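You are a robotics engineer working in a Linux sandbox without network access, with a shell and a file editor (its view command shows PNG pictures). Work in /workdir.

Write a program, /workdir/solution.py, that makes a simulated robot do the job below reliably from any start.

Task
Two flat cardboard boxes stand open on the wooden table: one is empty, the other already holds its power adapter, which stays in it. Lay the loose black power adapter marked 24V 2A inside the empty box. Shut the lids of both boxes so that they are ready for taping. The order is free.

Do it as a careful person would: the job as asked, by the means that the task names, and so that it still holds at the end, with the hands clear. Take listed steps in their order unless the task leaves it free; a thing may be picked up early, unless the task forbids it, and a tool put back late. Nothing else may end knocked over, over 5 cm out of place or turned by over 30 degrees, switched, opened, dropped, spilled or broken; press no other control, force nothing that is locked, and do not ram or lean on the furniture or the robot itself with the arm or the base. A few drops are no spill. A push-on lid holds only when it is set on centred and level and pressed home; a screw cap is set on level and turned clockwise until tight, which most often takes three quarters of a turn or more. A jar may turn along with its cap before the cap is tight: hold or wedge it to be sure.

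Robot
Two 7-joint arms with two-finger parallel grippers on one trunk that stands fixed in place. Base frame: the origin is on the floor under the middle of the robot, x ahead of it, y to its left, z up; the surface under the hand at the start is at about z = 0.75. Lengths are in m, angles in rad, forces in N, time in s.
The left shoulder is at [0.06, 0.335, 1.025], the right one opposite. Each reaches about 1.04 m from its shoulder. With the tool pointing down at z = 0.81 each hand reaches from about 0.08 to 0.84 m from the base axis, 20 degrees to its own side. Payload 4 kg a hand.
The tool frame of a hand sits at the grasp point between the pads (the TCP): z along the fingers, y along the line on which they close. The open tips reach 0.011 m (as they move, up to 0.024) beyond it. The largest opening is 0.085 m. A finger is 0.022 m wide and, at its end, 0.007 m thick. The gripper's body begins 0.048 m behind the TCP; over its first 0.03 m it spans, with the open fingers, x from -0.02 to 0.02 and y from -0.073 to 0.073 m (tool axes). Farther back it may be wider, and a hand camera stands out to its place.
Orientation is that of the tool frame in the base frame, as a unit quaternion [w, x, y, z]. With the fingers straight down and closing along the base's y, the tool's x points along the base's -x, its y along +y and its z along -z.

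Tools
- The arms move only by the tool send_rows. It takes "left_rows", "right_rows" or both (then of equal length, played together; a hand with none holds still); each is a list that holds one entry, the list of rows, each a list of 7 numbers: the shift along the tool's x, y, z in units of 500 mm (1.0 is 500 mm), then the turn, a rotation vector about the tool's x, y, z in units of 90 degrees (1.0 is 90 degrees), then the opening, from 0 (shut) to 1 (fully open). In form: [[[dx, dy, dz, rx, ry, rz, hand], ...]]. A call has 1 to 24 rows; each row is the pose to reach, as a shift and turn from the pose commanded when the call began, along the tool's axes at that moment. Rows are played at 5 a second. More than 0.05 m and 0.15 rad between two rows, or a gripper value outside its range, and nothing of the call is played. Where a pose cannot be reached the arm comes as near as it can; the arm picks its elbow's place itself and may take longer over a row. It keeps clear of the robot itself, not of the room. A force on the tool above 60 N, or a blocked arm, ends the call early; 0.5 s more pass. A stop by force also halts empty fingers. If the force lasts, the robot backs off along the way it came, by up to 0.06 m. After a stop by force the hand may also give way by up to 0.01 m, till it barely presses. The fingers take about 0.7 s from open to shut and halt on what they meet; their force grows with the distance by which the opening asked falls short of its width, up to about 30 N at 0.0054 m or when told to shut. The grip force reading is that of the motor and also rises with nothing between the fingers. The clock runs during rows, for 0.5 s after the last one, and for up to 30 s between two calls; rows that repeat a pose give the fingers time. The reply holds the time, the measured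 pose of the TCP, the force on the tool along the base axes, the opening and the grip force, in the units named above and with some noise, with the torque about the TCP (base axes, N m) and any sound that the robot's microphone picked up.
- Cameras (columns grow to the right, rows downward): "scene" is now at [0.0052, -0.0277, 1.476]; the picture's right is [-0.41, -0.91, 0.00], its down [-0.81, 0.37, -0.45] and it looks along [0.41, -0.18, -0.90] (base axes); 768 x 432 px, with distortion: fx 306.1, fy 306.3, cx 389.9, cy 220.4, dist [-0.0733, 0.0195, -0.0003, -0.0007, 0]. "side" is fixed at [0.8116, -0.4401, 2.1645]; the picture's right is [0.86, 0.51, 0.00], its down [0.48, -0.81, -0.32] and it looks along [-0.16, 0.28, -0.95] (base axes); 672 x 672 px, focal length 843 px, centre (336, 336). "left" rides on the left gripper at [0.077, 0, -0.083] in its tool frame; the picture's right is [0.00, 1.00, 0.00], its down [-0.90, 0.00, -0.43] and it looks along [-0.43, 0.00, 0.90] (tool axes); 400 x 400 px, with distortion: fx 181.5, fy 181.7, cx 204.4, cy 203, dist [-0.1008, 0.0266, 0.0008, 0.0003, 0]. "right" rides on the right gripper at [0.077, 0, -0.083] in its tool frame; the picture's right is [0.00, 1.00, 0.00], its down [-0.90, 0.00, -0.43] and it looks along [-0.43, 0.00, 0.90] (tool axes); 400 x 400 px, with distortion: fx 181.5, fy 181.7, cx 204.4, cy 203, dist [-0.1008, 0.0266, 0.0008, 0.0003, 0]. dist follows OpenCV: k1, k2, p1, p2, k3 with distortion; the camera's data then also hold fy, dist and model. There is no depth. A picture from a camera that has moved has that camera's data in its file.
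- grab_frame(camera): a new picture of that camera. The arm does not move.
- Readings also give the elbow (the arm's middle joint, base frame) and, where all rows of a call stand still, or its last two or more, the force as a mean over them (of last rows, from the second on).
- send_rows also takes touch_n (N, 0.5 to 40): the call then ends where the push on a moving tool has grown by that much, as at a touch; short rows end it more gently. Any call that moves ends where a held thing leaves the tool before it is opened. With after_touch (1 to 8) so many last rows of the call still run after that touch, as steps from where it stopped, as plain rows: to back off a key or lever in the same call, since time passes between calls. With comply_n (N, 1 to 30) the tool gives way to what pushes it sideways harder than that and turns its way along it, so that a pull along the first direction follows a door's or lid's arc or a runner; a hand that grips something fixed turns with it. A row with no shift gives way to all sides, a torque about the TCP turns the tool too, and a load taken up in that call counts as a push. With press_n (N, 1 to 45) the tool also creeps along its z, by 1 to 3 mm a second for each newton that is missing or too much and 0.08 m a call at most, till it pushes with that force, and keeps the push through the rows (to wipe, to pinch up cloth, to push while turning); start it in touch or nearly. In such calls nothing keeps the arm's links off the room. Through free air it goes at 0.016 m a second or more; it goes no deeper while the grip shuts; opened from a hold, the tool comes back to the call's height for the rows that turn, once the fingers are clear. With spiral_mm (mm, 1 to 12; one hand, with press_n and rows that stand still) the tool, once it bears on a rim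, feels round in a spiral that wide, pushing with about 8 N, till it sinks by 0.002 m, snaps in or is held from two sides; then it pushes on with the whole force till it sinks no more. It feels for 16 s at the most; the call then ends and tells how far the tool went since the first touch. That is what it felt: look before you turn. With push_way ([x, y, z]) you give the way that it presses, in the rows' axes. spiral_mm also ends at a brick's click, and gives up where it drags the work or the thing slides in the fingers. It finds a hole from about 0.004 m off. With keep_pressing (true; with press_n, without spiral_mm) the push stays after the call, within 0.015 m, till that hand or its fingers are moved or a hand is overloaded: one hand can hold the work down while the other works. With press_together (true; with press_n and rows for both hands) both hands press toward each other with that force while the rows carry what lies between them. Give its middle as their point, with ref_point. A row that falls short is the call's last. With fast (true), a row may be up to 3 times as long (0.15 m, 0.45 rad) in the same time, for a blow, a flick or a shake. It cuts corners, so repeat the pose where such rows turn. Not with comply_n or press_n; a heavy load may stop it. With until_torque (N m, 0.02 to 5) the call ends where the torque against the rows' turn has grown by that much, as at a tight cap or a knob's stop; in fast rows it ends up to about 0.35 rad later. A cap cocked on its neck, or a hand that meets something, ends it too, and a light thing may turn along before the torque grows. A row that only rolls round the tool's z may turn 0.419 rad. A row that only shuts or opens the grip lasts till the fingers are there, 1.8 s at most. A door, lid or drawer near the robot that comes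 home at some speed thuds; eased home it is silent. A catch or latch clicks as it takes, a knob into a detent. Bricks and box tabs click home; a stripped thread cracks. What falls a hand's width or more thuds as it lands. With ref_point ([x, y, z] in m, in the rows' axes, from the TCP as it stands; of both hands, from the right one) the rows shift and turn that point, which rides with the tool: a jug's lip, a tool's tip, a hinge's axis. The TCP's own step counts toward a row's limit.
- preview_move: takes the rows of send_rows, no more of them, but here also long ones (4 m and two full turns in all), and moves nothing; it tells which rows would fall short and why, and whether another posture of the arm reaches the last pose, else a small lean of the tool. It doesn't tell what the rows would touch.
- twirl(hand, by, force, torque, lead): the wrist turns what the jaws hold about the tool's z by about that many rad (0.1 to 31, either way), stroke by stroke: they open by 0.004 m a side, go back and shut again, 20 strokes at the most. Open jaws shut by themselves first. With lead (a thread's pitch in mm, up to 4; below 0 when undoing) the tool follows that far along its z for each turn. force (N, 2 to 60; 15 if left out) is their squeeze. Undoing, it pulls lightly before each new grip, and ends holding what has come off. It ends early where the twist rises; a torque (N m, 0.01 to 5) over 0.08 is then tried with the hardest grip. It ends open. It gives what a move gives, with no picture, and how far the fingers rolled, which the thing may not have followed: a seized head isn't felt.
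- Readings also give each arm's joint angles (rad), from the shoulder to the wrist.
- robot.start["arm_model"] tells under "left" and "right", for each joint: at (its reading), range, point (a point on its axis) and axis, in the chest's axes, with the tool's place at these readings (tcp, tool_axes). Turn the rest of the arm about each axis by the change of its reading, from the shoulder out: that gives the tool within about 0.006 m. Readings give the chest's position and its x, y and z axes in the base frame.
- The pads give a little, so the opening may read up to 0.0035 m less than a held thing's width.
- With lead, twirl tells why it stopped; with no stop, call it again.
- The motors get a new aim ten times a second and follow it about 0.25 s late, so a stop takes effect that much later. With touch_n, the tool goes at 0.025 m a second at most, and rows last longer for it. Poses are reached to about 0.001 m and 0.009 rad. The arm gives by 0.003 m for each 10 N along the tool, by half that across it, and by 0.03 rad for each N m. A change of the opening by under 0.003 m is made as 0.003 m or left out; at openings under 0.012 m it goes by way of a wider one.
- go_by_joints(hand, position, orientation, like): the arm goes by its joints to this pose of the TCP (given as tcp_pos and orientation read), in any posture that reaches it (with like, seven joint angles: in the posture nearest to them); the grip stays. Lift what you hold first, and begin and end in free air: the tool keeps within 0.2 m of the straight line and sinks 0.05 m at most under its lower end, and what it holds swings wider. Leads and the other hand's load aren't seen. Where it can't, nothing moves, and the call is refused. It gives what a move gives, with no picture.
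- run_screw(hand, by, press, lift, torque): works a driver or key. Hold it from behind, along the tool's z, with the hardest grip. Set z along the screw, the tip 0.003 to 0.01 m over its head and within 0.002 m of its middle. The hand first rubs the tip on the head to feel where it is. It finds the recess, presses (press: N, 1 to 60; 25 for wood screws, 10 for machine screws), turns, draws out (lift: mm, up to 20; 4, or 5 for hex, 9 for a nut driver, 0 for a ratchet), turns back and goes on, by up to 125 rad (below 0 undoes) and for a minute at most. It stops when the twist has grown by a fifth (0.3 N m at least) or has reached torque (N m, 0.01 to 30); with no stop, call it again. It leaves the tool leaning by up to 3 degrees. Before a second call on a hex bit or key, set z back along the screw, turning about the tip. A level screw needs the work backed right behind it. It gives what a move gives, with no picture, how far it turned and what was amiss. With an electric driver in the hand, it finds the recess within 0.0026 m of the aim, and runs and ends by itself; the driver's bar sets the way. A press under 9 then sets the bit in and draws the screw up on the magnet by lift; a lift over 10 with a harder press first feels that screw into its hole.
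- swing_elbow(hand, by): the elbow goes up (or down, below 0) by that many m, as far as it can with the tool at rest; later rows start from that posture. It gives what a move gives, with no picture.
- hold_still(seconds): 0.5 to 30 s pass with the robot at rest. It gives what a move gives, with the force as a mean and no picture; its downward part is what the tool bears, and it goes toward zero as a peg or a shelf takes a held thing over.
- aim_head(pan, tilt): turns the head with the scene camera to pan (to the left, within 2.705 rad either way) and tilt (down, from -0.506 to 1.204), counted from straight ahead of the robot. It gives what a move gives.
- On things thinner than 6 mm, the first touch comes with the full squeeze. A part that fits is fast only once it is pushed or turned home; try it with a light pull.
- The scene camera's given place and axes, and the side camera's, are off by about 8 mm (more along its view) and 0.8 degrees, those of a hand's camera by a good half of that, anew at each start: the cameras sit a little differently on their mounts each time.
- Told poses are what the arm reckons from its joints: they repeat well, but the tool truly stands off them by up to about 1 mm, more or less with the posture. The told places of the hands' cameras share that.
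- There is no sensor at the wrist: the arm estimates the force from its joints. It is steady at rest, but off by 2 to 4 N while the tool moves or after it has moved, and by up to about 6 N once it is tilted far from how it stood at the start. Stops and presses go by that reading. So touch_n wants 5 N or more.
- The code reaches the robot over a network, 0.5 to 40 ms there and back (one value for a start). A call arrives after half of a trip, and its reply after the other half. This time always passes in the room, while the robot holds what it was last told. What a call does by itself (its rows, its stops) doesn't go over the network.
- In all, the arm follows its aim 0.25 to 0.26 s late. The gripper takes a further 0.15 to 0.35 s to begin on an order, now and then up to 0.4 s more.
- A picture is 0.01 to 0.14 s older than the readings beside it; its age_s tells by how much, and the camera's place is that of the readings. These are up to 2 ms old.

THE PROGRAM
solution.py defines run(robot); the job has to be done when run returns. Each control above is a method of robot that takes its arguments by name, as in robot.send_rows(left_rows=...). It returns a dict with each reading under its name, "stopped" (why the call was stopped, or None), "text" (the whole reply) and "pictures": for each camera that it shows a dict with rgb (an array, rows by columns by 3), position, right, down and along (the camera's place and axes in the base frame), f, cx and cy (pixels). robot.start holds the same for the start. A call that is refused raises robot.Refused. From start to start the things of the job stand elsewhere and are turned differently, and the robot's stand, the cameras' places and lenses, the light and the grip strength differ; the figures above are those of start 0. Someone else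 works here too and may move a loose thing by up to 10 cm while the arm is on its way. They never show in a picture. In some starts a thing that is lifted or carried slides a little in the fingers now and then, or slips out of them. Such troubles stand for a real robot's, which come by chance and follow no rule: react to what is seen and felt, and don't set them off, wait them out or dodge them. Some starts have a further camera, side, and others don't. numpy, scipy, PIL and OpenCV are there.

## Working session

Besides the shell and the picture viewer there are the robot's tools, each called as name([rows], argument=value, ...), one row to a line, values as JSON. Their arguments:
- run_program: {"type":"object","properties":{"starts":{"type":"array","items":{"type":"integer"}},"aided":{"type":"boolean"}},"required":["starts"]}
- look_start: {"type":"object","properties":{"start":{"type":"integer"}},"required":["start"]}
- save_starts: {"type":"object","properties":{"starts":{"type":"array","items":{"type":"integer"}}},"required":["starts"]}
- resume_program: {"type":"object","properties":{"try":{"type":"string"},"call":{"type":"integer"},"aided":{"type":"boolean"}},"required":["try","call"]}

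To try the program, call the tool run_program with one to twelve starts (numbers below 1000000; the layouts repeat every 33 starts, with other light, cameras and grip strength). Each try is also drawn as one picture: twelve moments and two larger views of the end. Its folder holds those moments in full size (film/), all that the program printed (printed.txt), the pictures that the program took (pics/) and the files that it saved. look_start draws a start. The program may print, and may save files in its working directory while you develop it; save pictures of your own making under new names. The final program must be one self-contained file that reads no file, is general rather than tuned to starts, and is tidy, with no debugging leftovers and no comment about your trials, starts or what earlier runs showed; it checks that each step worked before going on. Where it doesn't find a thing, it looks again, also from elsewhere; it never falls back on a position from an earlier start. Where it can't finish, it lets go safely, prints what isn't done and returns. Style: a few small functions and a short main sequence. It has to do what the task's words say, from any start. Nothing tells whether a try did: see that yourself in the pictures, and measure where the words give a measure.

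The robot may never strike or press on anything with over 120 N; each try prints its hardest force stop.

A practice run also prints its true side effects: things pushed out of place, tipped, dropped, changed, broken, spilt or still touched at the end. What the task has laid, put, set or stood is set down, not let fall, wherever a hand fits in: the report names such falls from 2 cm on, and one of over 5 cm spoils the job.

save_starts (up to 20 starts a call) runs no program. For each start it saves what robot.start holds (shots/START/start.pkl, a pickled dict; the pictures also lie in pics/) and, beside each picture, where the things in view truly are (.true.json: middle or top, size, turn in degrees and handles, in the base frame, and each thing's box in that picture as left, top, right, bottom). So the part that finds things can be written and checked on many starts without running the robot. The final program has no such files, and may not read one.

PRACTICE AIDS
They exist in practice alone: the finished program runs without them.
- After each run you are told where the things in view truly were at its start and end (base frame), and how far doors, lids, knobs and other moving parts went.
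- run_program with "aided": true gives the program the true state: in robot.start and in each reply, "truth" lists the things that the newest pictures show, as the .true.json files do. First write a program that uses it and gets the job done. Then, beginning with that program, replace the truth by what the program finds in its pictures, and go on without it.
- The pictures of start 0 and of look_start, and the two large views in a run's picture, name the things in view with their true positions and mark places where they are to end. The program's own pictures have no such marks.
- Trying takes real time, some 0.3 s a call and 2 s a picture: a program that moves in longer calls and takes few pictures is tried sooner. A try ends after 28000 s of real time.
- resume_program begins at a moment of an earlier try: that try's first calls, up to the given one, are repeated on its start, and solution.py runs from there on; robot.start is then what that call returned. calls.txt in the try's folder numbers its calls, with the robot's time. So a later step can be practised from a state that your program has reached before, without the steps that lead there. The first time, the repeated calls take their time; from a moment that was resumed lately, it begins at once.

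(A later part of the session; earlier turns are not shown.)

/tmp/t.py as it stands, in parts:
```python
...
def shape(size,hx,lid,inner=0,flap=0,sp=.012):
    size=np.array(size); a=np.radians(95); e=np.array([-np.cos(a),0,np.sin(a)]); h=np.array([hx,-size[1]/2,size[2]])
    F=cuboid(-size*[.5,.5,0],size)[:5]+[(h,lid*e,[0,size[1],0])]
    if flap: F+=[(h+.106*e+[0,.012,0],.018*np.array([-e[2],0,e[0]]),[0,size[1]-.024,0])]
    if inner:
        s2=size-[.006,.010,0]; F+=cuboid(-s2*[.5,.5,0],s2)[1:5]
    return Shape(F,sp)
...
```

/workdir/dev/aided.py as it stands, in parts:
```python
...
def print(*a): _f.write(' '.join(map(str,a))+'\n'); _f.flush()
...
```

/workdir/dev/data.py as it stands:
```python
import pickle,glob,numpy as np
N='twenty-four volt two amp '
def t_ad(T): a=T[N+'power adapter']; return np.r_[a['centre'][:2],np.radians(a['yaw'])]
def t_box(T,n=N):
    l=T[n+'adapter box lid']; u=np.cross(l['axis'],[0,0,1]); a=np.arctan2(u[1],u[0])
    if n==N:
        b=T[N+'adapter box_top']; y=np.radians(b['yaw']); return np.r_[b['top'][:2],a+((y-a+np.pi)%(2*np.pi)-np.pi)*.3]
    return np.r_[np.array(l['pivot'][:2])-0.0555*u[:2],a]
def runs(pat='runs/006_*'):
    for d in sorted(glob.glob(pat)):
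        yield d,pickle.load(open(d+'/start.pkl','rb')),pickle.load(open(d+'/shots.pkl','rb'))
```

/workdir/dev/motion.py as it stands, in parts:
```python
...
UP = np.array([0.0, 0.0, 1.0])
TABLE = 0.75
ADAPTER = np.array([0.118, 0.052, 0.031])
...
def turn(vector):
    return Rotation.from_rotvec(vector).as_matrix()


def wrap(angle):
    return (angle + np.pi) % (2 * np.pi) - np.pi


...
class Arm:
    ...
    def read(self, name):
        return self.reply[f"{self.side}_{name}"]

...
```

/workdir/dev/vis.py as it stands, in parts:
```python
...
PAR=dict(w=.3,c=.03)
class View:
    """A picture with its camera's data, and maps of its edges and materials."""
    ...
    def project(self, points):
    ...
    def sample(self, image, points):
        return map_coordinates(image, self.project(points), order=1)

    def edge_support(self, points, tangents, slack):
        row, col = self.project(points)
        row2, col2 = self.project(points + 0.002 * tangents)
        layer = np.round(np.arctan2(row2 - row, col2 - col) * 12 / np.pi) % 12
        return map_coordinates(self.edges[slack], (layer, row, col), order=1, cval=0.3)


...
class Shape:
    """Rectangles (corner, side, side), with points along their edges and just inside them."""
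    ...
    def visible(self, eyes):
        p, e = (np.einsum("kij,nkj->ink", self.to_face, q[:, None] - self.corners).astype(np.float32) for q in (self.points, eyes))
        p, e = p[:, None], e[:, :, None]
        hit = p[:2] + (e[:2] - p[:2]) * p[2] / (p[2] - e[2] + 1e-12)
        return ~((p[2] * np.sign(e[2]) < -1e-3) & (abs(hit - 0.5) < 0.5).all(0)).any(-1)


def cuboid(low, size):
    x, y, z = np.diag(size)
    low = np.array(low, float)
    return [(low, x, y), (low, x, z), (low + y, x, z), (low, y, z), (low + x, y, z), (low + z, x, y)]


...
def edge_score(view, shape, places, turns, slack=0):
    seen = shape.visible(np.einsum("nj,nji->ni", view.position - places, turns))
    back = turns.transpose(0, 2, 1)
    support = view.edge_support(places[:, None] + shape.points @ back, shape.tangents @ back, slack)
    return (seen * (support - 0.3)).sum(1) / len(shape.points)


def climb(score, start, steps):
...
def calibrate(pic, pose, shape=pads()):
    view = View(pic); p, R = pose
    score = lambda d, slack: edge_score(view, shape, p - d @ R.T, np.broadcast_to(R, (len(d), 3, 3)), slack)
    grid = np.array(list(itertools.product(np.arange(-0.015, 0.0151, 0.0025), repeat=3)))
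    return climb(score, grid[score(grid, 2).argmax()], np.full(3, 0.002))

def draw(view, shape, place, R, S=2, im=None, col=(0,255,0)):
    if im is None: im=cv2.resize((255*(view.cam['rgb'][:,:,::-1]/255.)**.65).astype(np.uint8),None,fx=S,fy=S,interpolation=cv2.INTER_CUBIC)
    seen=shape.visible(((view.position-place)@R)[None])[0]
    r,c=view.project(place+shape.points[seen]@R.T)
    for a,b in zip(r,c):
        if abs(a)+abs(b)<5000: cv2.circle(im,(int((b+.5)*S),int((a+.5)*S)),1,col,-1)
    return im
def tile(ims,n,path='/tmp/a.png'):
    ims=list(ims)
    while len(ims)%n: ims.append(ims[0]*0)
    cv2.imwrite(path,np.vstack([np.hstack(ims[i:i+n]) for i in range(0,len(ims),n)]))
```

View /tmp/a.png

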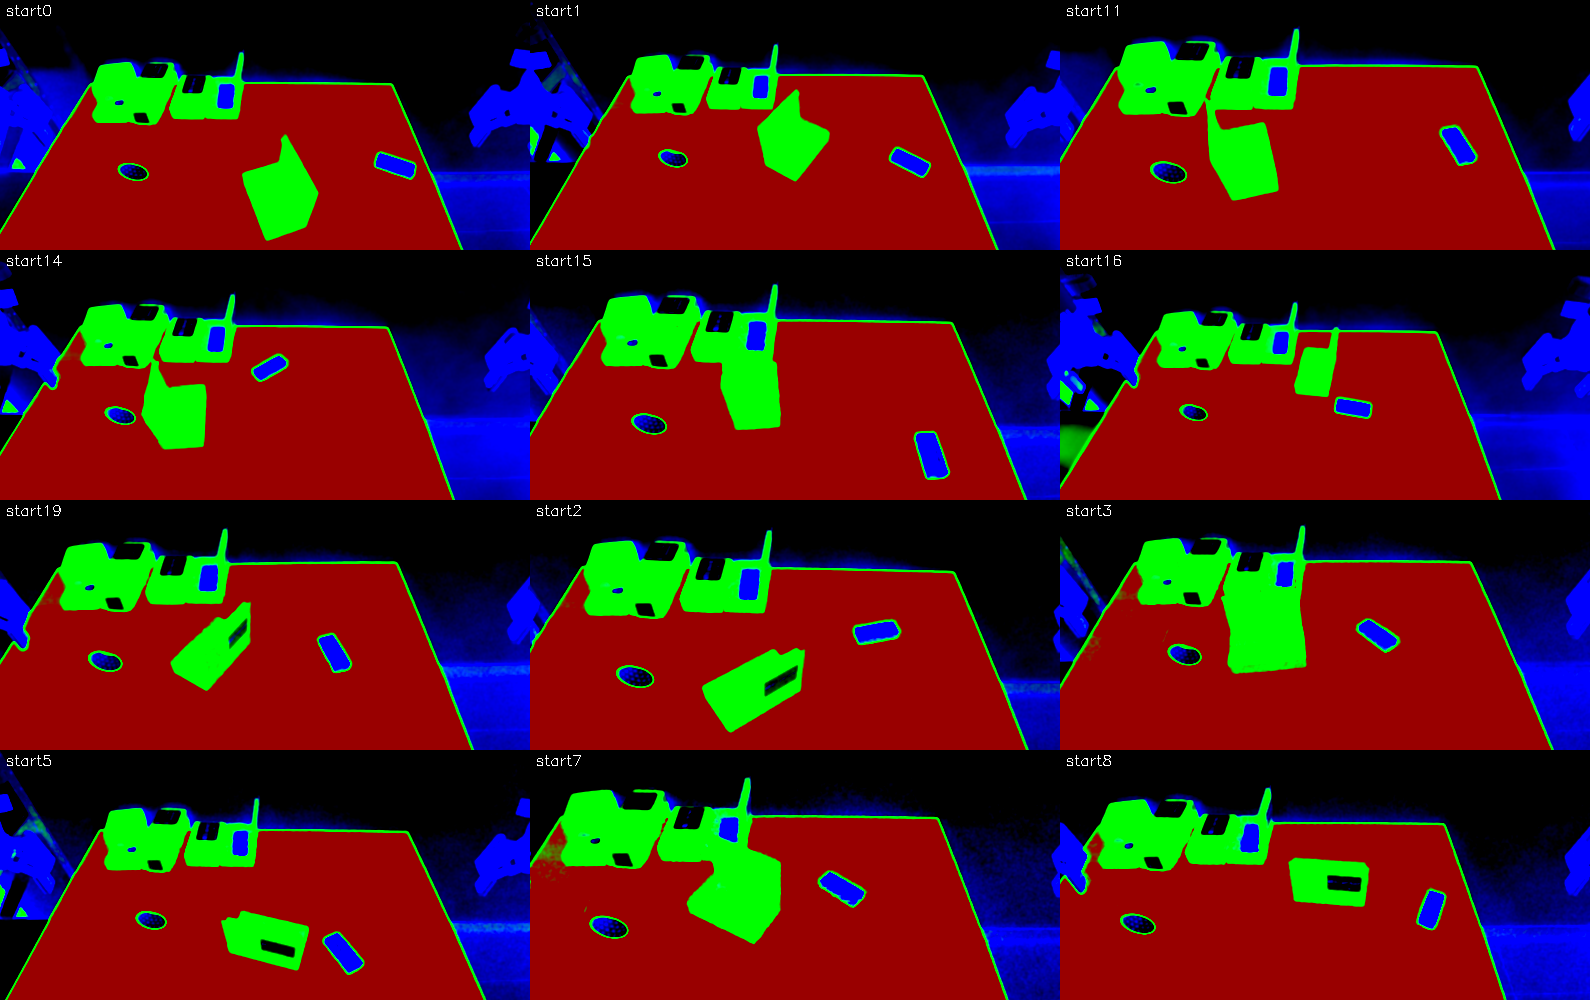

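View /tmp/b.png

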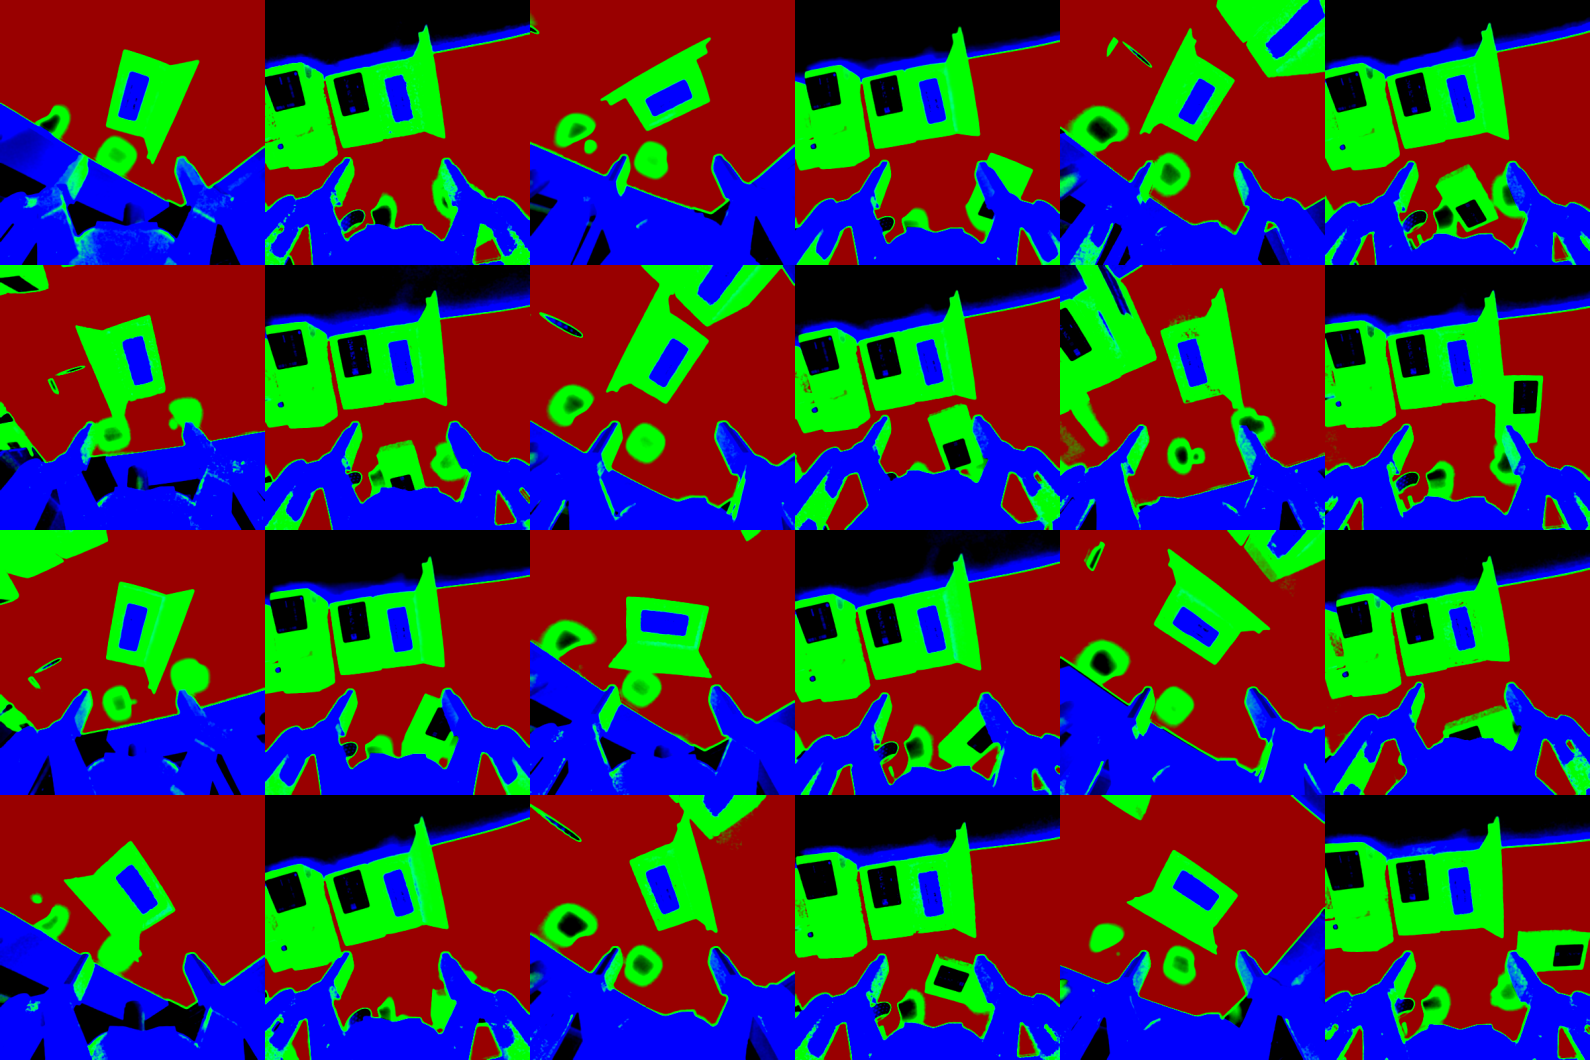

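```bash
cd /workdir; cat > dev/vis2.py <<'E'
from vis import *
PAR.update(w=.15,c=.04)
BOX=np.array([0.114,0.192,0.047])
OPEN=np.radians(95)
def box_shape(angle):
    hinge = BOX * [0.5, -0.5, 1]
    span, inward = np.array([[-np.cos(angle), 0, np.sin(angle)], [-np.sin(angle), 0, -np.cos(angle)]])
    return Shape(cuboid(-BOX * [0.5, 0.5, 0], BOX)[:5] + [(hinge, BOX[0] * span, BOX * [0, 1, 0]),
                 (hinge + 0.106 * span + [0, 0.012, 0], 0.018 * inward, [0, BOX[1] - 0.024, 0])])
OPEN_BOX=box_shape(OPEN)
SHUT_BOX=Shape(cuboid(-BOX * [0.5, 0.5, 0], BOX))
AD=Shape(cuboid(-ADAPTER*[.5,.5,0],ADAPTER),0.01)
def frames(places):
    return np.c_[places[:,:2],np.full(len(places),TABLE)], turn(places[:,2:3]*UP)
def cover(view,image,points,places):
    p,R=frames(places)
    return view.sample(image,p[:,None]+points@R.transpose(0,2,1)).mean(1)
W=dict(skin=.5)
def match(view,shape,image,places,slack):
    return edge_score(view,shape,*frames(places),slack)+W['skin']*(cover(view,image,shape.skin,places)-1)
def search(view,shape,image,centre,radius,count=1,step=0.012):
    span=np.arange(-radius,radius+1e-6,step)
    cells=np.array(list(itertools.product(span+centre[0],span+centre[1],[0])))
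    cells=cells[cover(view,image,shape.skin[::7],cells)>0.25]
    places=(cells[:,None]+np.radians(np.arange(0,360,10))[:,None]*UP).reshape(-1,3)
    places=places[cover(view,image,shape.skin[::7],places)>0.7]
    n=len(places)
    if not n: return []
    values=np.concatenate([match(view,shape,image,places[i:i+1000],2) for i in range(0,n,1000)])
    found=[]
    for _ in range(count):
        if not len(places): break
        seed=places[values.argmax()]
        found.append(climb(lambda p,s:match(view,shape,image,p,s),seed,np.array([.006,.006,.06])))
        keep=(np.linalg.norm(places[:,:2]-seed[:2],axis=1)>0.03)|(abs(wrap(places[:,2]-seed[2]))>0.4)
        places,values=places[keep],values[keep]
    search.n=n
    return sorted(found,key=lambda f:-f[1])
E
cat > /tmp/s.py <<'E'
import sys,time; sys.path.insert(0,'dev')
from vis2 import *; from data import *
for d,st,S in runs():
    v=View(S[0]['pic']); T=S[0]['truth']; t=time.time()
    F=search(v,OPEN_BOX,v.card,[.65,0],.6,25)
    out=[];last=[]
    for p,s in F:
        if any(np.linalg.norm(p[:2]-q[:2])<.01 and abs(wrap(p[2]-q[2]))<.1 for q in last): continue
        last.append(p)
        tag='x'
        for n,c in((N,'T'),('gashed ','G')):
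            b=t_box(T,n); e=np.linalg.norm(p[:2]-b[:2]); a=abs(wrap(p[2]-b[2]))
            if e<.035 and a<.2: tag=c
            elif e<.08 and tag=='x': tag=c.lower()
        out.append(f'{tag}{s:.2f}')
    print(d[9:],search.n,f'{time.time()-t:.1f}s',*out[:12])
E
python /tmp/s.py
```

```text
start0 6315 1.4s T0.12 G0.03 G-0.03 t-0.06 G-0.06 g-0.08 x-0.11 x-0.11 x-0.12 x-0.12 x-0.12 x-0.12
start1 6897 1.4s T0.09 G0.03 G-0.02 G-0.03 g-0.06 g-0.07 x-0.09 x-0.10 x-0.11 g-0.12 x-0.13 g-0.13
start11 8070 1.3s T0.16 G0.03 T0.03 G-0.03 G-0.06 g-0.08 t-0.09 x-0.11 x-0.12 x-0.12 x-0.12 x-0.12
start14 8305 1.3s T0.14 T0.04 G0.02 g-0.10 x-0.10 g-0.10 x-0.11 x-0.11 x-0.12 g-0.13 x-0.13 x-0.13
start15 8122 1.2s T0.10 G0.03 G0.02 G-0.02 T-0.02 t-0.03 t-0.04 g-0.04 x-0.07 g-0.11 x-0.11 x-0.12
start16 6766 1.3s T0.18 T0.11 T0.07 t0.02 t0.01 G0.01 t-0.05 g-0.07 x-0.09 g-0.10 x-0.10 x-0.10
start19 5500 1.8s T0.13 G-0.01 T-0.06 x-0.10 g-0.11 x-0.11 G-0.12 x-0.13 x-0.13 x-0.13 x-0.14 x-0.14
start2 6254 1.7s T0.14 G0.03 g-0.09 t-0.11 x-0.11 x-0.12 x-0.12 g-0.12 g-0.13 x-0.14 x-0.14 x-0.14
start3 14909 2.6s T0.05 x0.04 G0.03 x0.02 G0.02 x0.01 t0.00 G-0.01 x-0.01 G-0.02 t-0.02 x-0.03
start5 5685 1.1s T0.17 G0.10 G-0.02 g-0.05 x-0.10 x-0.10 g-0.11 x-0.11 x-0.13 x-0.13 x-0.13 x-0.14
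start7 10233 1.7s T0.08 G-0.08 t-0.09 G-0.10 G-0.10 x-0.12 x-0.13 x-0.13 x-0.14 x-0.14 x-0.14 x-0.14
start8 4715 1.5s T0.08 G0.00 x-0.12 x-0.12 x-0.14 x-0.14 G-0.14 x-0.14 x-0.14 x-0.15 x-0.15 x-0.15
```

```bash
cd /workdir; cat > /tmp/s.py <<'E'
import sys,time; sys.path.insert(0,'dev')
from vis2 import *; from data import *
def spose(st,side): return np.array(st[side+'_tcp_pos']),Rotation.from_quat(st[side+'_orientation'],scalar_first=True).as_matrix()
for d,st,S in runs():
  off={s:calibrate(st['pictures'][s],spose(st,s))[0] for s in('left','right')}
  line=[]
  for s in S:
    if s['tag'] not in('box','loaded','open t','open g','shut t','shut g'): continue
    v=View(s['pic'],s['pose'][1]@off[s['cam']]); T=s['truth']; t=time.time()
    c=t_box(T,'gashed ' if s['tag'][-2:]==' g' else N)
    F=search(v,OPEN_BOX,v.card,c[:2]+.004,.2,8)
    out={}
    for p,sc in F:
        tag='x'
        for n,ch in((N,'T'),('gashed ','G')):
            b=t_box(T,n); e=np.linalg.norm(p[:2]-b[:2]); a=abs(wrap(p[2]-b[2]))
            if e<.012 and a<.06: tag=ch
        out.setdefault(tag,f'{tag}{sc:.2f}')
    line.append(s['tag']+': '+' '.join(out.values()))
  print(d[9:],' | '.join(line))
E
python /tmp/s.py
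```

```text
start0 box: T0.08 x-0.09 | loaded: T0.01 x-0.13 | open t: T0.10 x-0.12 | shut t: x-0.28 | open g: G0.05 x-0.11 | shut g: x-0.14
start1 box: T0.09 x-0.01 | loaded: T0.01 x-0.08 | open t: T0.10 x-0.20 | shut t: x-0.17 | open g: G0.10 x-0.06 | shut g: x-0.09
start11 box: T0.06 x-0.16 | loaded: T0.04 x-0.12 | open t: T0.11 x-0.07 | shut t: x-0.24 | open g: G0.06 x-0.10 | shut g: x-0.13
start14 box: T0.07 x-0.10 | loaded: T0.03 x-0.12 | open t: T0.08 x-0.11 | shut t: x-0.21 | open g: G0.09 x-0.08 | shut g: x-0.13
start15 box: T0.05 x-0.12 | loaded: T-0.08 x-0.20 | open t: T0.10 x-0.10 | shut t: x-0.22 | open g: G0.05 x-0.09 | shut g: x-0.12
start16 box: T0.03 G0.01 x-0.07 | loaded: T0.03 x-0.10 | open t: T0.06 G0.01 x-0.05 | shut t: G0.02 x-0.08 | open g: G0.05 x-0.08 | shut g: x-0.07
start19 box: T0.09 x-0.12 | loaded: T0.04 x-0.13 | open t: T0.11 x-0.13 | shut t:  | open g: G0.10 x-0.06 | shut g: x-0.12
start2 box: T0.10 x-0.04 | loaded: T-0.05 x-0.16 | open t: T0.11 x-0.05 | shut t: x-0.23 | open g: G0.05 x-0.10 | shut g: x-0.13
start3 box: T0.06 x-0.12 | loaded: T-0.03 x-0.10 | open t: T0.13 x-0.17 | shut t: x-0.17 | open g: G0.10 x-0.04 | shut g: x-0.09
start5 box: T0.10 x-0.11 | loaded: T-0.01 x-0.12 | open t: T0.12 x-0.10 | shut t: x-0.18 | open g: G0.08 x-0.06 | shut g: x-0.14
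start7 box: T0.05 x-0.09 | loaded: T-0.02 x-0.09 | open t: T0.13 x-0.00 | shut t: T-0.16 | open g: G0.07 x-0.08 | shut g: x-0.14
start8 box: T0.11 x-0.11 | loaded: T0.03 x-0.12 | open t: T0.13 x-0.11 | shut t:  | open g: G0.06 x-0.09 | shut g: x-0.16
```

```bash
cd /workdir; cat >> dev/data.py <<'E'
from scipy.spatial.transform import Rotation
def spose(st,side): return np.array(st[side+'_tcp_pos']),Rotation.from_quat(st[side+'_orientation'],scalar_first=True).as_matrix()
E
cat > /tmp/s.py <<'E'
import sys,time; sys.path.insert(0,'dev')
import vis2
from vis2 import *; from data import *
D=[]
for d,st,S in runs():
  off={s:calibrate(st['pictures'][s],spose(st,s))[0] for s in('left','right')}
  for s in S:
    if s['tag'] in('survey','box','loaded','open g','shut g','end'): D.append((d,s,s['pose'][1]@off[s['cam']] if s['pose'] else 0))
def match(view,shape,image,places,slack):
    p,turns=frames(places)
    seen = shape.visible(np.einsum("nj,nji->ni", view.position - p, turns))
    back = turns.transpose(0, 2, 1)
    support = view.edge_support(p[:, None] + shape.points @ back, shape.tangents @ back, slack)
    return (seen*support).sum(1)/seen.sum(1)+W['skin']*(cover(view,np.minimum(image+view.black*W['blk'],1),shape.skin,places)-1)
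vis2.match=match
for w,c,sk,blk in eval(sys.argv[1]):
  PAR.update(w=w,c=c); W.update(skin=sk,blk=blk)
  R={}
  for d,s,o in D:
    v=View(s['pic'],o); T=s['truth']
    c0=t_box(T,'gashed ' if s['tag'][-2:]==' g' else N)
    F=search(v,OPEN_BOX,v.card,c0[:2]+.004,.2,6) if s['pose'] else search(v,OPEN_BOX,v.card,[.65,0],.6,14)
    out={}
    for p,sc in F:
        tag='x'
        for n,ch in((N,'T'),('gashed ','G')):
            b=t_box(T,n); e=np.linalg.norm(p[:2]-b[:2]); a=abs(wrap(p[2]-b[2]))
            if (e<.012 and a<.06) if s['pose'] else (e<.05 and a<.3): tag=ch
        out.setdefault(tag,sc)
    if s['tag'] in('shut g','end'): R.setdefault(s['tag'],[]).append((0,max(out.values(),default=0)))
    else:
        for ch in {'survey':'TG','open g':'G'}.get(s['tag'],'T'): R.setdefault(s['tag']+ch,[]).append((out.get(ch,0),out.get('x',0)))
  print(w,c,sk,blk,' | '.join(f"{k} min {np.array(r)[:,0].min():.2f} maxx {np.array(r)[:,1].max():.2f} marg {(np.array(r)@[1,-1]).min():.2f}" if r[0][0] else f"{k} {np.array(r).max():.2f}" for k,r in R.items()),flush=True)
E
python /tmp/s.py '[(.15,.04,.5,.8),(.3,.03,.5,.8),(.3,.015,.5,.8)]' > /tmp/o1 & python /tmp/s.py '[(.15,.02,.5,.8),(.15,.02,1,.8),(.15,.01,1,.8)]' > /tmp/o2; wait; cat /tmp/o1 /tmp/o2
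```

```text
0.15 0.04 0.5 0.8 surveyT min 0.36 maxx 0.36 marg -0.00 | surveyG min 0.25 maxx 0.36 marg 0.00 | boxT min 0.33 maxx 0.32 marg 0.10 | loadedT min 0.24 maxx 0.23 marg 0.07 | open gG min 0.35 maxx 0.27 marg 0.12 | shut g 0.26 | end 0.33
0.3 0.03 0.5 0.8 surveyT min 0.44 maxx 0.43 marg 0.01 | surveyG min 0.36 maxx 0.43 marg 0.02 | boxT min 0.44 maxx 0.40 marg 0.13 | loadedT min 0.30 maxx 0.31 marg 0.10 | open gG min 0.48 maxx 0.38 marg 0.13 | shut g 0.32 | end 0.41
0.3 0.015 0.5 0.8 surveyT min 0.56 maxx 0.55 marg 0.01 | surveyG min 0.47 maxx 0.55 marg 0.01 | boxT min 0.56 maxx 0.51 marg 0.14 | loadedT min 0.36 maxx 0.42 marg 0.07 | open gG min 0.60 maxx 0.49 marg 0.15 | shut g 0.41 | end 0.52
0.15 0.02 0.5 0.8 surveyT min 0.48 maxx 0.47 marg 0.01 | surveyG min 0.36 maxx 0.47 marg 0.01 | boxT min 0.45 maxx 0.37 marg 0.10 | loadedT min 0.34 maxx 0.33 marg 0.12 | open gG min 0.47 maxx 0.38 marg 0.13 | shut g 0.35 | end 0.45
0.15 0.02 1 0.8 surveyT min 0.47 maxx 0.47 marg 0.00 | surveyG min 0.33 maxx 0.47 marg -0.01 | boxT min 0.43 maxx 0.36 marg 0.19 | loadedT min 0.23 maxx 0.29 marg 0.10 | open gG min 0.46 maxx 0.33 marg 0.17 | shut g 0.28 | end 0.40
0.15 0.01 1 0.8 surveyT min 0.58 maxx 0.57 marg 0.01 | surveyG min 0.43 maxx 0.57 marg -0.01 | boxT min 0.54 maxx 0.45 marg 0.20 | loadedT min 0.31 maxx 0.39 marg 0.12 | open gG min 0.58 maxx 0.44 marg 0.19 | shut g 0.36 | end 0.51
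```

```bash
cd /workdir; cat dev/clear.py | head -50; grep -c click runs/006_*/log.txt; grep -h plan runs/006_*/log.txt; cut -c1-200 runs/006_start3/log.txt | sed -n '1,50p'
```

```text
import numpy as np
from scipy.spatial.transform import Rotation as Rot
# gripper hull points in tool frame at 52 mm (+extra opening); z relative to the tips
def grip(ex=0):
    prof=[(0,.033,.011),(.006,.039,.008),(.035,.040,.008),(.042,.052,.012),(.051,.0585,.012),(.075,.065,.012),(.097,.068,.012),(.105,.06,.012),(.11,.042,.03),(.16,.045,.03),(.25,.047,.03)]
    P=[]
    for (h0,y0,x0),(h1,y1,x1) in zip(prof,prof[1:]):
        for t in np.linspace(0,1,8):
            h=h0+(h1-h0)*t;y=y0+(y1-y0)*t+ex*np.clip((.097-h)/.046,0,1);x=x0+(x1-x0)*t
            for sx in(-1,1):
                for sy in(-1,1): P.append((sx*x,sy*y,-h))
    for y in np.linspace(-.046,.046,7):
        for x in (.06,.095):
            for h in (.10,.115,.13): P.append((x,y,-h))
    return np.array(P)
def seg(P,a,b):
    a,b=np.array(a),np.array(b);t=np.clip((P-a)@(b-a)/((b-a)@(b-a)),0,1);return np.linalg.norm(P-a-t[:,None]*(b-a),axis=1)
def clearance(lift,off,roll,pitch,tip,ex=0,load=True):
    # box frame: x=u (to hinge), y=v, z above table
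    R0=np.array([[0,1,0],[1,0,0],[0,0,-1.]]).T
    Rp=Rot.from_rotvec([np.radians(pitch),0,0]).as_matrix()@R0
    G=grip(ex)@Rp.T+[0,0,tip]
    A=np.array([(sx*.026,sy*.059,z) for sx in(-1,1) for sy in(-1,1) for z in np.linspace(0,.031,6)])
    P=np.vstack([G,A]) if load else G
    P=P@Rot.from_rotvec([0,-np.radians(roll),0]).as_matrix().T+[-off,0,.003+lift]
    P=P[abs(P[:,1])<.1]; u,z=P[:,0],P[:,2]
    lid=np.where(z<.047,.052,.054+(z-.048)*.0875); lid=np.where(abs(z-.155)<.008,.046,lid); lid=np.where(z>.165,1,lid)
    fr=np.where(z<.047,u+.052,seg(P[:,[0,2]],(-.052,.047),(-.055,.047)))
    return round((lid-u).min()*1e3),round(fr.min()*1e3)
path=[(.17,.012,8),(.11,.012,8),(.075,.012,10),(.045,.010,12),(.025,.007,10),(.0015,.006,4)]
for pitch,tip in((-15,.013),(0,.011),(15,.013),(30,.017)):
    print('pitch',pitch)
    a=np.array(path)[::-1]
    print([ (round(l*1e3),clearance(l,np.interp(l,a[:,0],a[:,1]),np.interp(l,a[:,0],a[:,2]),pitch,tip)) for l in (.15,.12,.10,.08,.07,.06,.05,.04,.03,.02,.01,.0015)])
for roll in (0,3,6,9): print(roll,[clearance(.026*np.sin(np.radians(roll)),o,roll,0,.013,.003) for o in (0,.003,.006,.009,.012)])
runs/006_start0/log.txt:2
runs/006_start1/log.txt:2
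runs/006_start11/log.txt:2
runs/006_start14/log.txt:2
runs/006_start15/log.txt:2
runs/006_start16/log.txt:2
runs/006_start19/log.txt:2
runs/006_start2/log.txt:2
runs/006_start3/log.txt:2
runs/006_start5/log.txt:2
runs/006_start7/log.txt:2
runs/006_start8/log.txt:2
plan 0.0015361845441094664 right 0.0
plan 0.0020395122347488985 right 0.0
plan 0.009502670571773382 right 10.0
plan 0.01739646480011501 left 10.0
plan 0.009305736913856333 right 10.0
plan 0.010110568444202425 left 10.0
plan 0.018734388389525656 left 20.0
plan 0.02043375288836115 right 20.0
plan 0.010110755303870272 right 0.0
plan 0.0008223879820860414 right 0.0
plan 0.009602873645796062 right 10.0
plan 0.027721232316510212 right 29.999999999999996
  t5.4 l [0.359 0.337 1.132] err 1mm 0d elb 1.45 q7 0.9 F[1.0, -0.3, 0.0] gap 0.0851 | ad [0.682, -0.132, 0.765] 42.0 0 box [0.623, 0.161, 0.753] 7.0 lids 95.0 95.0  
  t7.9 l [0.341 0.386 1.145] err 1mm 0d elb 1.44 q7 0.1 F[0.9, 0.8, -1.4] gap 0.0851 | ad [0.682, -0.132, 0.765] 42.0 0 box [0.623, 0.161, 0.753] 7.0 lids 95.0 95.0  
  t13.3 r [ 0.364 -0.324  1.123] err 1mm 0d elb 1.44 q7 0.7 F[0.1, 0.5, -1.8] gap 0.0851 | ad [0.682, -0.132, 0.765] 42.0 0 box [0.623, 0.161, 0.753] 7.0 lids 95.0 95.0  
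  t15.6 r [ 0.34  -0.385  1.145] err 0mm 0d elb 1.45 q7 0.0 F[1.8, -0.3, -1.3] gap 0.0851 | ad [0.682, -0.132, 0.765] 42.0 0 box [0.623, 0.161, 0.753] 7.0 lids 95.0 95.0  
plan 0.010110755303870272 right 0.0
  t21.4 r [0.578 0.124 1.021] err 3mm 0d elb 1.26 q7 -0.1 F[-0.3, -0.4, 0.7] gap 0.0851 | ad [0.682, -0.132, 0.765] 42.0 0 box [0.623, 0.161, 0.753] 7.0 lids 95.0 95.0  
  t24.2 r [ 0.66  -0.153  1.002] err 1mm 0d elb 1.30 q7 0.3 F[0.7, -0.8, 0.0] gap 0.0851 | ad [0.682, -0.132, 0.765] 42.0 0 box [0.623, 0.161, 0.753] 7.0 lids 95.0 95.0  
  t25.6 r [ 0.682 -0.131  0.872] err 1mm 0d elb 1.25 q7 0.2 F[-0.4, -1.9, -0.2] gap 0.0851 | ad [0.682, -0.132, 0.765] 42.0 0 box [0.623, 0.161, 0.753] 7.0 lids 95.0 95.0  
  t27.6 r [ 0.682 -0.132  0.781] err 1mm 0d elb 1.21 q7 0.2 F[0.4, -2.0, 1.1] gap 0.0851 | ad [0.682, -0.132, 0.765] 42.0 0 box [0.623, 0.161, 0.753] 7.0 lids 95.0 95.0  
  t29.8 r [ 0.682 -0.132  0.782] err 1mm 0d elb 1.21 q7 0.2 F[-0.4, -3.1, 1.2] gap 0.0522 | ad [0.682, -0.132, 0.766] 42.0 0 box [0.623, 0.161, 0.753] 7.0 lids 95.0 95.0  
  t30.9 r [ 0.681 -0.132  0.832] err 1mm 0d elb 1.23 q7 0.2 F[0.5, -1.5, -4.4] gap 0.0522 | ad [0.681, -0.132, 0.816] 42.0 0 box [0.623, 0.161, 0.753] 7.0 lids 95.0 95.0  
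  t34.8 r [0.626 0.034 1.018] err 2mm 1d elb 1.26 q7 1.0 F[0.8, -1.5, -2.3] gap 0.0522 | ad [0.627, 0.035, 1.002] 97.0 4 box [0.623, 0.161, 0.753] 7.0 lids 95.0 95.0  
  t36.8 r [0.609 0.16  0.956] err 2mm 0d elb 1.23 q7 0.8 F[0.7, -0.4, -3.1] gap 0.0522 | ad [0.612, 0.161, 0.94] 98.0 12 box [0.623, 0.161, 0.753] 7.0 lids 95.0 95.0  
  t38.5 r [0.608 0.158 0.859] err 1mm 0d elb 1.20 q7 0.7 F[-0.5, -1.4, -0.6] gap 0.0522 | ad [0.611, 0.158, 0.839] 98.0 11 box [0.623, 0.161, 0.753] 7.0 lids 95.0 95.0  
  t41.5 r [0.615 0.16  0.81 ] err 0mm 0d elb 1.17 q7 0.7 F[-1.0, -1.1, -1.0] gap 0.0522 | ad [0.619, 0.16, 0.789] 97.0 10 box [0.623, 0.161, 0.753] 7.0 lids 95.0 95.0  
  t43.0 r [0.618 0.161 0.792] err 4mm 0d elb 1.14 q7 0.8 F[0.1, -0.9, 3.4] gap 0.0522 | ad [0.62, 0.161, 0.771] 97.0 7 box [0.623, 0.161, 0.753] 7.0 lids 95.0 95.0  
  t45.4 r [0.617 0.16  0.792] err 0mm 0d elb 1.14 q7 0.8 F[-0.3, -1.4, 0.6] gap 0.0585 | ad [0.619, 0.16, 0.768] 97.0 0 box [0.623, 0.161, 0.753] 7.0 lids 95.0 95.0  
  t47.1 r [0.61  0.158 0.825] err 4mm 0d elb 1.20 q7 0.7 F[0.8, -1.9, -0.7] gap 0.0585 | ad [0.619, 0.16, 0.768] 97.0 0 box [0.623, 0.161, 0.753] 7.0 lids 95.0 95.0  
  t49.8 r [0.61  0.158 0.954] err 1mm 0d elb 1.23 q7 0.8 F[1.6, -1.4, 0.2] gap 0.0585 | ad [0.619, 0.16, 0.768] 97.0 0 box [0.623, 0.161, 0.753] 7.0 lids 95.0 95.0  
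  t52.4 r [0.58  0.123 1.018] err 0mm 0d elb 1.26 q7 -0.1 F[1.8, -2.1, -1.0] gap 0.0851 | ad [0.619, 0.16, 0.768] 97.0 0 box [0.623, 0.161, 0.753] 7.0 lids 95.0 95.0  
  t56.8 r [ 0.34  -0.386  1.146] err 1mm 0d elb 1.45 q7 0.0 F[-1.1, -1.4, 0.5] gap 0.0851 | ad [0.619, 0.16, 0.768] 97.0 0 box [0.623, 0.161, 0.753] 7.0 lids 95.0 95.0  
  t59.9 l [0.594 0.17  1.019] err 1mm 0d elb 1.32 q7 -0.4 F[1.2, 0.1, -1.0] gap 0.0851 | ad [0.619, 0.16, 0.768] 97.0 0 box [0.623, 0.161, 0.753] 7.0 lids 95.0 95.0  
lean 1.8488467395134944
  t62.9 l [0.747 0.177 0.906] err 1mm 0d elb 1.18 q7 -0.1 F[-0.6, 0.1, -0.5] gap 0.0 | ad [0.619, 0.16, 0.768] 97.0 0 box [0.623, 0.161, 0.753] 7.0 lids 95.0 95.0  
  t67.9 l [0.586 0.156 0.838] err 1mm 0d elb 1.27 q7 -0.6 F[2.0, 0.4, 0.0] gap 0.0 | ad [0.619, 0.16, 0.768] 97.0 0 box [0.623, 0.161, 0.753] 7.0 lids 7.7 95.0  
  t70.4 l [0.585 0.155 0.824] err 10mm 0d elb 1.27 q7 -0.6 F[1.5, 0.8, 1.9] gap 0.0 | ad [0.619, 0.16, 0.768] 97.0 0 box [0.623, 0.161, 0.753] 7.0 lids -0.0 95.0 click stopped in row 9 (left hand): th
tip [0.58544281 0.15518112 0.79970043] low 0.7996294711739093
  t71.3 l [0.583 0.156 0.87 ] err 1mm 0d elb 1.29 q7 -0.5 F[1.3, -1.1, -0.4] gap 0.0 | ad [0.619, 0.16, 0.768] 97.0 0 box [0.623, 0.161, 0.753] 7.0 lids -0.0 95.0  
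  t73.3 l [0.595 0.169 1.02 ] err 1mm 0d elb 1.33 q7 -0.4 F[1.1, -0.4, -0.2] gap 0.0847 | ad [0.619, 0.16, 0.768] 97.0 0 box [0.623, 0.161, 0.753] 7.0 lids -0.0 95.0  
  t75.6 l [0.826 0.169 1.004] err 1mm 0d elb 1.23 q7 -0.1 F[1.0, -0.3, -2.3] gap 0.0847 | ad [0.619, 0.16, 0.768] 97.0 0 box [0.623, 0.161, 0.753] 7.0 lids -0.0 95.0  
lean 35.958560287838125
  t79.0 l [0.896 0.024 0.904] err 1mm 0d elb 1.15 q7 -0.3 F[2.1, -0.5, -1.5] gap 0.0 | ad [0.619, 0.16, 0.768] 97.0 0 box [0.623, 0.161, 0.753] 7.0 lids -0.0 95.0  
  t83.9 l [0.902 0.183 0.836] err 1mm 0d elb 1.13 q7 -0.1 F[0.4, -0.5, -1.4] gap 0.0 | ad [0.619, 0.16, 0.768] 97.0 0 box [0.623, 0.161, 0.753] 7.0 lids -0.0 0.1 click 
  t86.5 l [0.903 0.186 0.826] err 14mm 0d elb 1.12 q7 -0.1 F[0.8, 0.4, 2.3] gap 0.0 | ad [0.619, 0.16, 0.768] 97.0 0 box [0.623, 0.161, 0.753] 7.0 lids -0.0 -0.0  stopped in row 9 (left hand): the for
tip [0.91347141 0.18391478 0.80488582] low 0.7996354413491568
  t87.6 l [0.902 0.186 0.868] err 2mm 0d elb 1.14 q7 -0.1 F[0.9, 0.5, -1.8] gap 0.0 | ad [0.619, 0.16, 0.768] 97.0 0 box [0.623, 0.161, 0.753] 7.0 lids -0.0 -0.0  
  t89.5 l [0.826 0.17  1.005] err 1mm 0d elb 1.23 q7 -0.1 F[2.1, -1.2, -1.3] gap 0.0851 | ad [0.619, 0.16, 0.768] 97.0 0 box [0.623, 0.161, 0.753] 7.0 lids -0.0 -0.0  
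  t93.7 l [0.339 0.383 1.145] err 2mm 0d elb 1.44 q7 0.1 F[0.0, -1.1, 0.2] gap 0.0851 | ad [0.619, 0.16, 0.768] 97.0 0 box [0.623, 0.161, 0.753] 7.0 lids -0.0 -0.0  
```

```bash
cd /workdir; ls runs/006_start5 runs/006_start5/film; python - <<'E'
import cv2,numpy as np,glob
f=sorted(glob.glob('runs/006_start5/film/*'))
print(cv2.imread(f[0]).shape)
a=cv2.imread('start0/pics/000_scene.png'); b=cv2.imread('start0/pics/000_side.png')
g=lambda im:(255*(im/255.)**.55).astype(np.uint8)
cv2.imwrite('/tmp/a.png',np.hstack([cv2.resize(g(a),(1195,672)),g(b)]))
E
```

```text
runs/006_start5:
calls.txt
film
film.png
log.txt
pics
printed.txt
shots.pkl
solution.py
start.pkl

runs/006_start5/film:
00_0s.png
01_5s.png
02_17s.png
03_23s.png
04_34s.png
05_40s.png
06_53s.png
07_61s.png
08_74s.png
09_81s.png
10_88s.png
11_88s.png
(400, 640, 3)
```

View /tmp/a.png

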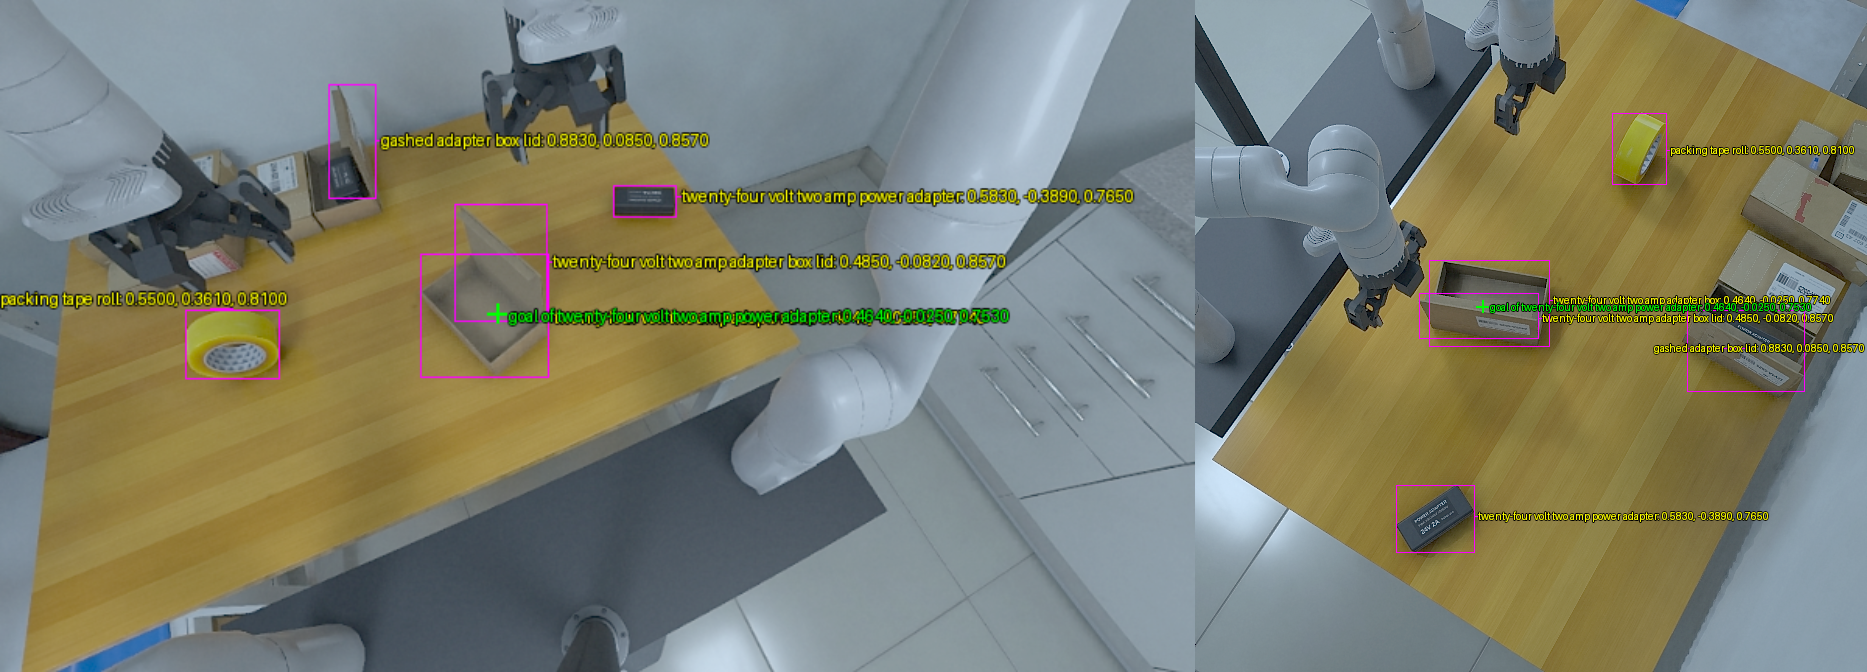

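```bash
cd /workdir; python - <<'E'
s=open('dev/vis2.py').read()
a=s.index('W=dict'); b=s.index('def search')
s=s[:a]+'''def match(view,shape,image,places,slack):
    p,turns=frames(places)
    seen = shape.visible(np.einsum("nj,nji->ni", view.position - p, turns))
    back = turns.transpose(0, 2, 1)
    support = view.edge_support(p[:, None] + shape.points @ back, shape.tangents @ back, slack)
    return (seen*support).sum(1)/seen.sum(1)+cover(view,np.minimum(image+view.black*.8,1),shape.skin,places)-1
'''+s[b:]
s=s.replace('w=.15,c=.04','w=.15,c=.02')
open('dev/vis2.py','w').write(s)
E
cat > /tmp/s.py <<'E'
import sys,time; sys.path.insert(0,'dev')
from vis2 import *; from data import *
AD=Shape(cuboid(-ADAPTER*[.5,.5,0],ADAPTER),0.015)
for d,st,S in runs():
  off={s:calibrate(st['pictures'][s],spose(st,s))[0] for s in('left','right')}
  line=[]
  for s in S:
    if s['tag'] not in('survey','adapter','hover','down','filled','shut t'): continue
    v=View(s['pic'],s['pose'][1]@off[s['cam']] if s['pose'] else 0); T=s['truth']; t=time.time()
    b=t_ad(T)
    F=search(v,AD,v.black,b[:2]+.004,.15,5) if s['pose'] else search(v,AD,v.black,[.65,0],.6,12)
    out={}
    for p,sc in F:
        e=(p-b)[:2]@turn(b[2]*UP)[:2,:2]*1e3; a=np.degrees(wrap(2*(p[2]-b[2]))/2)
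        if np.hypot(*e)<40: out.setdefault('A',f'A{sc:.2f}({e[0]:.0f},{e[1]:.0f},{a:.0f})')
        elif np.linalg.norm(p[:2]-t_box(T,'gashed ')[:2])<.08: out.setdefault('G',f'G{sc:.2f}')
        else: out.setdefault('x',f'x{sc:.2f}')
    line.append(s['tag']+': '+' '.join(out.values())+(f' {time.time()-t:.0f}s' if not s['pose'] else ''))
  print(d[14:],' | '.join(line))
E
python /tmp/s.py
```

```text
0 survey: G0.52 x0.44 0s | adapter:  | hover: x0.24 | down: A0.22(-30,-2,-0) x-0.01 | filled: A0.75(0,-4,-1) | shut t: 
1 survey: G0.38 x0.32 0s | adapter: A0.44(-0,2,1) | hover: A0.48(-3,-1,1) | down: A0.41(-3,1,-0) x0.15 | filled: A0.71(-1,-2,-0) | shut t: 
11 survey: G0.49 x0.21 A0.16(17,6,-7) 0s | adapter: A0.49(-0,-3,-3) | hover: A0.56(1,-2,-1) | down: A0.56(0,-4,-1) x0.26 | filled: A0.76(1,-3,-1) | shut t: 
14 survey: G0.54 x0.41 1s | adapter: A0.52(0,1,0) | hover: A0.61(2,1,-0) | down: A0.42(2,-0,-0) x0.13 | filled: A0.76(0,-1,-0) | shut t: 
15 survey: G0.49 A0.25(-15,-4,-2) x0.21 0s | adapter: A0.46(-5,2,0) | hover: A0.53(-1,-0,-1) x0.22 | down: A0.46(-3,-0,0) x-0.02 | filled: A0.74(-3,-2,-0) | shut t: 
16 survey: G0.51 x0.38 1s | adapter:  | hover: A0.55(-2,1,-1) x0.15 | down: A0.42(1,2,-1) x0.09 | filled: A0.75(2,0,-0) | shut t: 
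19 survey: G0.42 x0.26 0s | adapter:  | hover: A0.55(1,-2,1) x0.06 | down: A0.38(11,-1,1) x0.27 | filled: A0.76(1,-3,0) | shut t: 
2 survey: G0.55 x0.21 0s | adapter:  | hover: x0.31 | down: A0.59(-3,-0,1) x0.23 | filled: A0.74(2,-1,-1) | shut t: 
3 survey: G0.37 x0.33 0s | adapter: A0.46(-2,1,0) | hover: A0.53(-3,0,1) | down: A0.44(-3,-1,1) x0.17 | filled: A0.73(1,0,1) | shut t: 
5 survey: G0.43 x0.26 0s | adapter:  | hover: A0.55(-0,0,0) | down: A0.42(-1,-1,-1) x0.08 | filled: A0.76(-1,-1,-1) | shut t: 
7 survey: x0.24 0s | adapter:  | hover: A0.53(1,-1,1) | down: A0.46(-2,-2,1) x0.21 | filled: A0.76(1,-1,-0) | shut t: 
8 survey: G0.39 x0.22 1s | adapter: A0.48(4,-2,0) | hover: A0.56(1,0,-0) x0.25 | down: A0.39(19,1,-0) x0.11 | adapter: A0.48(4,2,-0) | hover: A0.56(4,-1,-0) x0.26 | down: A0.53(4,1,-0) x0.18 | adapter: A0.51(4,-2,-0) | hover: A0.56(3,1,-0) x0.26 | down: A0.52(4,1,0) x0.15 | filled: A0.76(1,-2,0) | shut t: 
```

```bash
cd /workdir; cat > /tmp/s2.py <<'E'
import sys,time; sys.path.insert(0,'dev')
from vis2 import *; from data import *
ims=[]
for d,st,S in list(runs('runs/006_start[027]')):
  off={s:calibrate(st['pictures'][s],spose(st,s))[0] for s in('left','right')}
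  for s in S:
    if s['tag'] not in('survey','hover'): continue
    v=View(s['pic'],s['pose'][1]@off[s['cam']] if s['pose'] else 0); b=t_ad(s['truth'])
    r,c=[int(x) for x in v.project(np.r_[b[:2],.77])]; h=80 if s['pose'] else 40
    sl=np.s_[r-h:r+h,c-h:c+h]; rs=lambda im:cv2.resize(im,(260,260),interpolation=cv2.INTER_NEAREST)
    g=lambda m:np.dstack([(np.clip(m,0,1)*255).astype(np.uint8)]*3)
    p,R=frames(b[None])
    im=draw(v,AD,p[0],R[0],3)[3*(r-h):3*(r+h),3*(c-h):3*(c+h)]
    ims+=[cv2.resize(im,(260,260)),rs(g(v.black[sl])),rs(g(v.edges[0].max(0)[sl]))]
    print(d,s['tag'],v.cam['rgb'][r,c-h:c:2][h//8:].T, v.warmth[r,c-h:c:2][h//8:].round(2),v.light[r,c-h:c:2][h//8:].round(2),sep='\n') if d[-1]=='0' else 0
tile(ims,6)
E
python /tmp/s2.py
```

```text
runs/006_start0
survey
[[77 66 60 15 14 14 15 16 25 23 21 39 21 14 27]
 [63 52 50 16 19 19 21 23 31 31 29 47 28 22 34]
 [23 18 24 11 24 25 25 28 38 38 36 54 35 29 42]]
[ 0.89  0.89  0.73  0.36  0.01 -0.05 -0.05 -0.05 -0.02 -0.01 -0.03 -0.03
 -0.05 -0.05  0.  ]
[0.84 0.74 0.61 0.3  0.23 0.2  0.2  0.21 0.29 0.36 0.33 0.32 0.28 0.29
 0.38]
runs/006_start0
hover
[[82 80 79 81 80 77 76 76 76 75 74 73 72 70 67 65 63 62 59 49 24 19 18 16
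  14 40 43 26 12 28]
 [63 61 60 62 61 59 57 57 58 56 55 56 54 53 51 49 48 46 44 42 28 25 24 21
  21 51 55 34 19 34]
 [22 21 19 19 19 17 16 16 17 16 14 16 14 14 13 13 12 12 12 27 31 31 29 26
  26 61 65 42 24 41]]
[ 0.98  1.01  1.04  1.05  1.06  1.09  1.1   1.11  1.09  1.11  1.13  1.11
  1.13  1.13  1.13  1.14  1.13  1.14  1.01  0.58  0.14 -0.04 -0.05 -0.06
 -0.08 -0.02 -0.02 -0.05 -0.11 -0.04]
[0.89 0.87 0.86 0.87 0.86 0.84 0.84 0.83 0.82 0.82 0.81 0.8  0.78 0.77
 0.74 0.72 0.7  0.68 0.65 0.52 0.32 0.25 0.23 0.21 0.24 0.46 0.49 0.34
 0.2  0.28]
```

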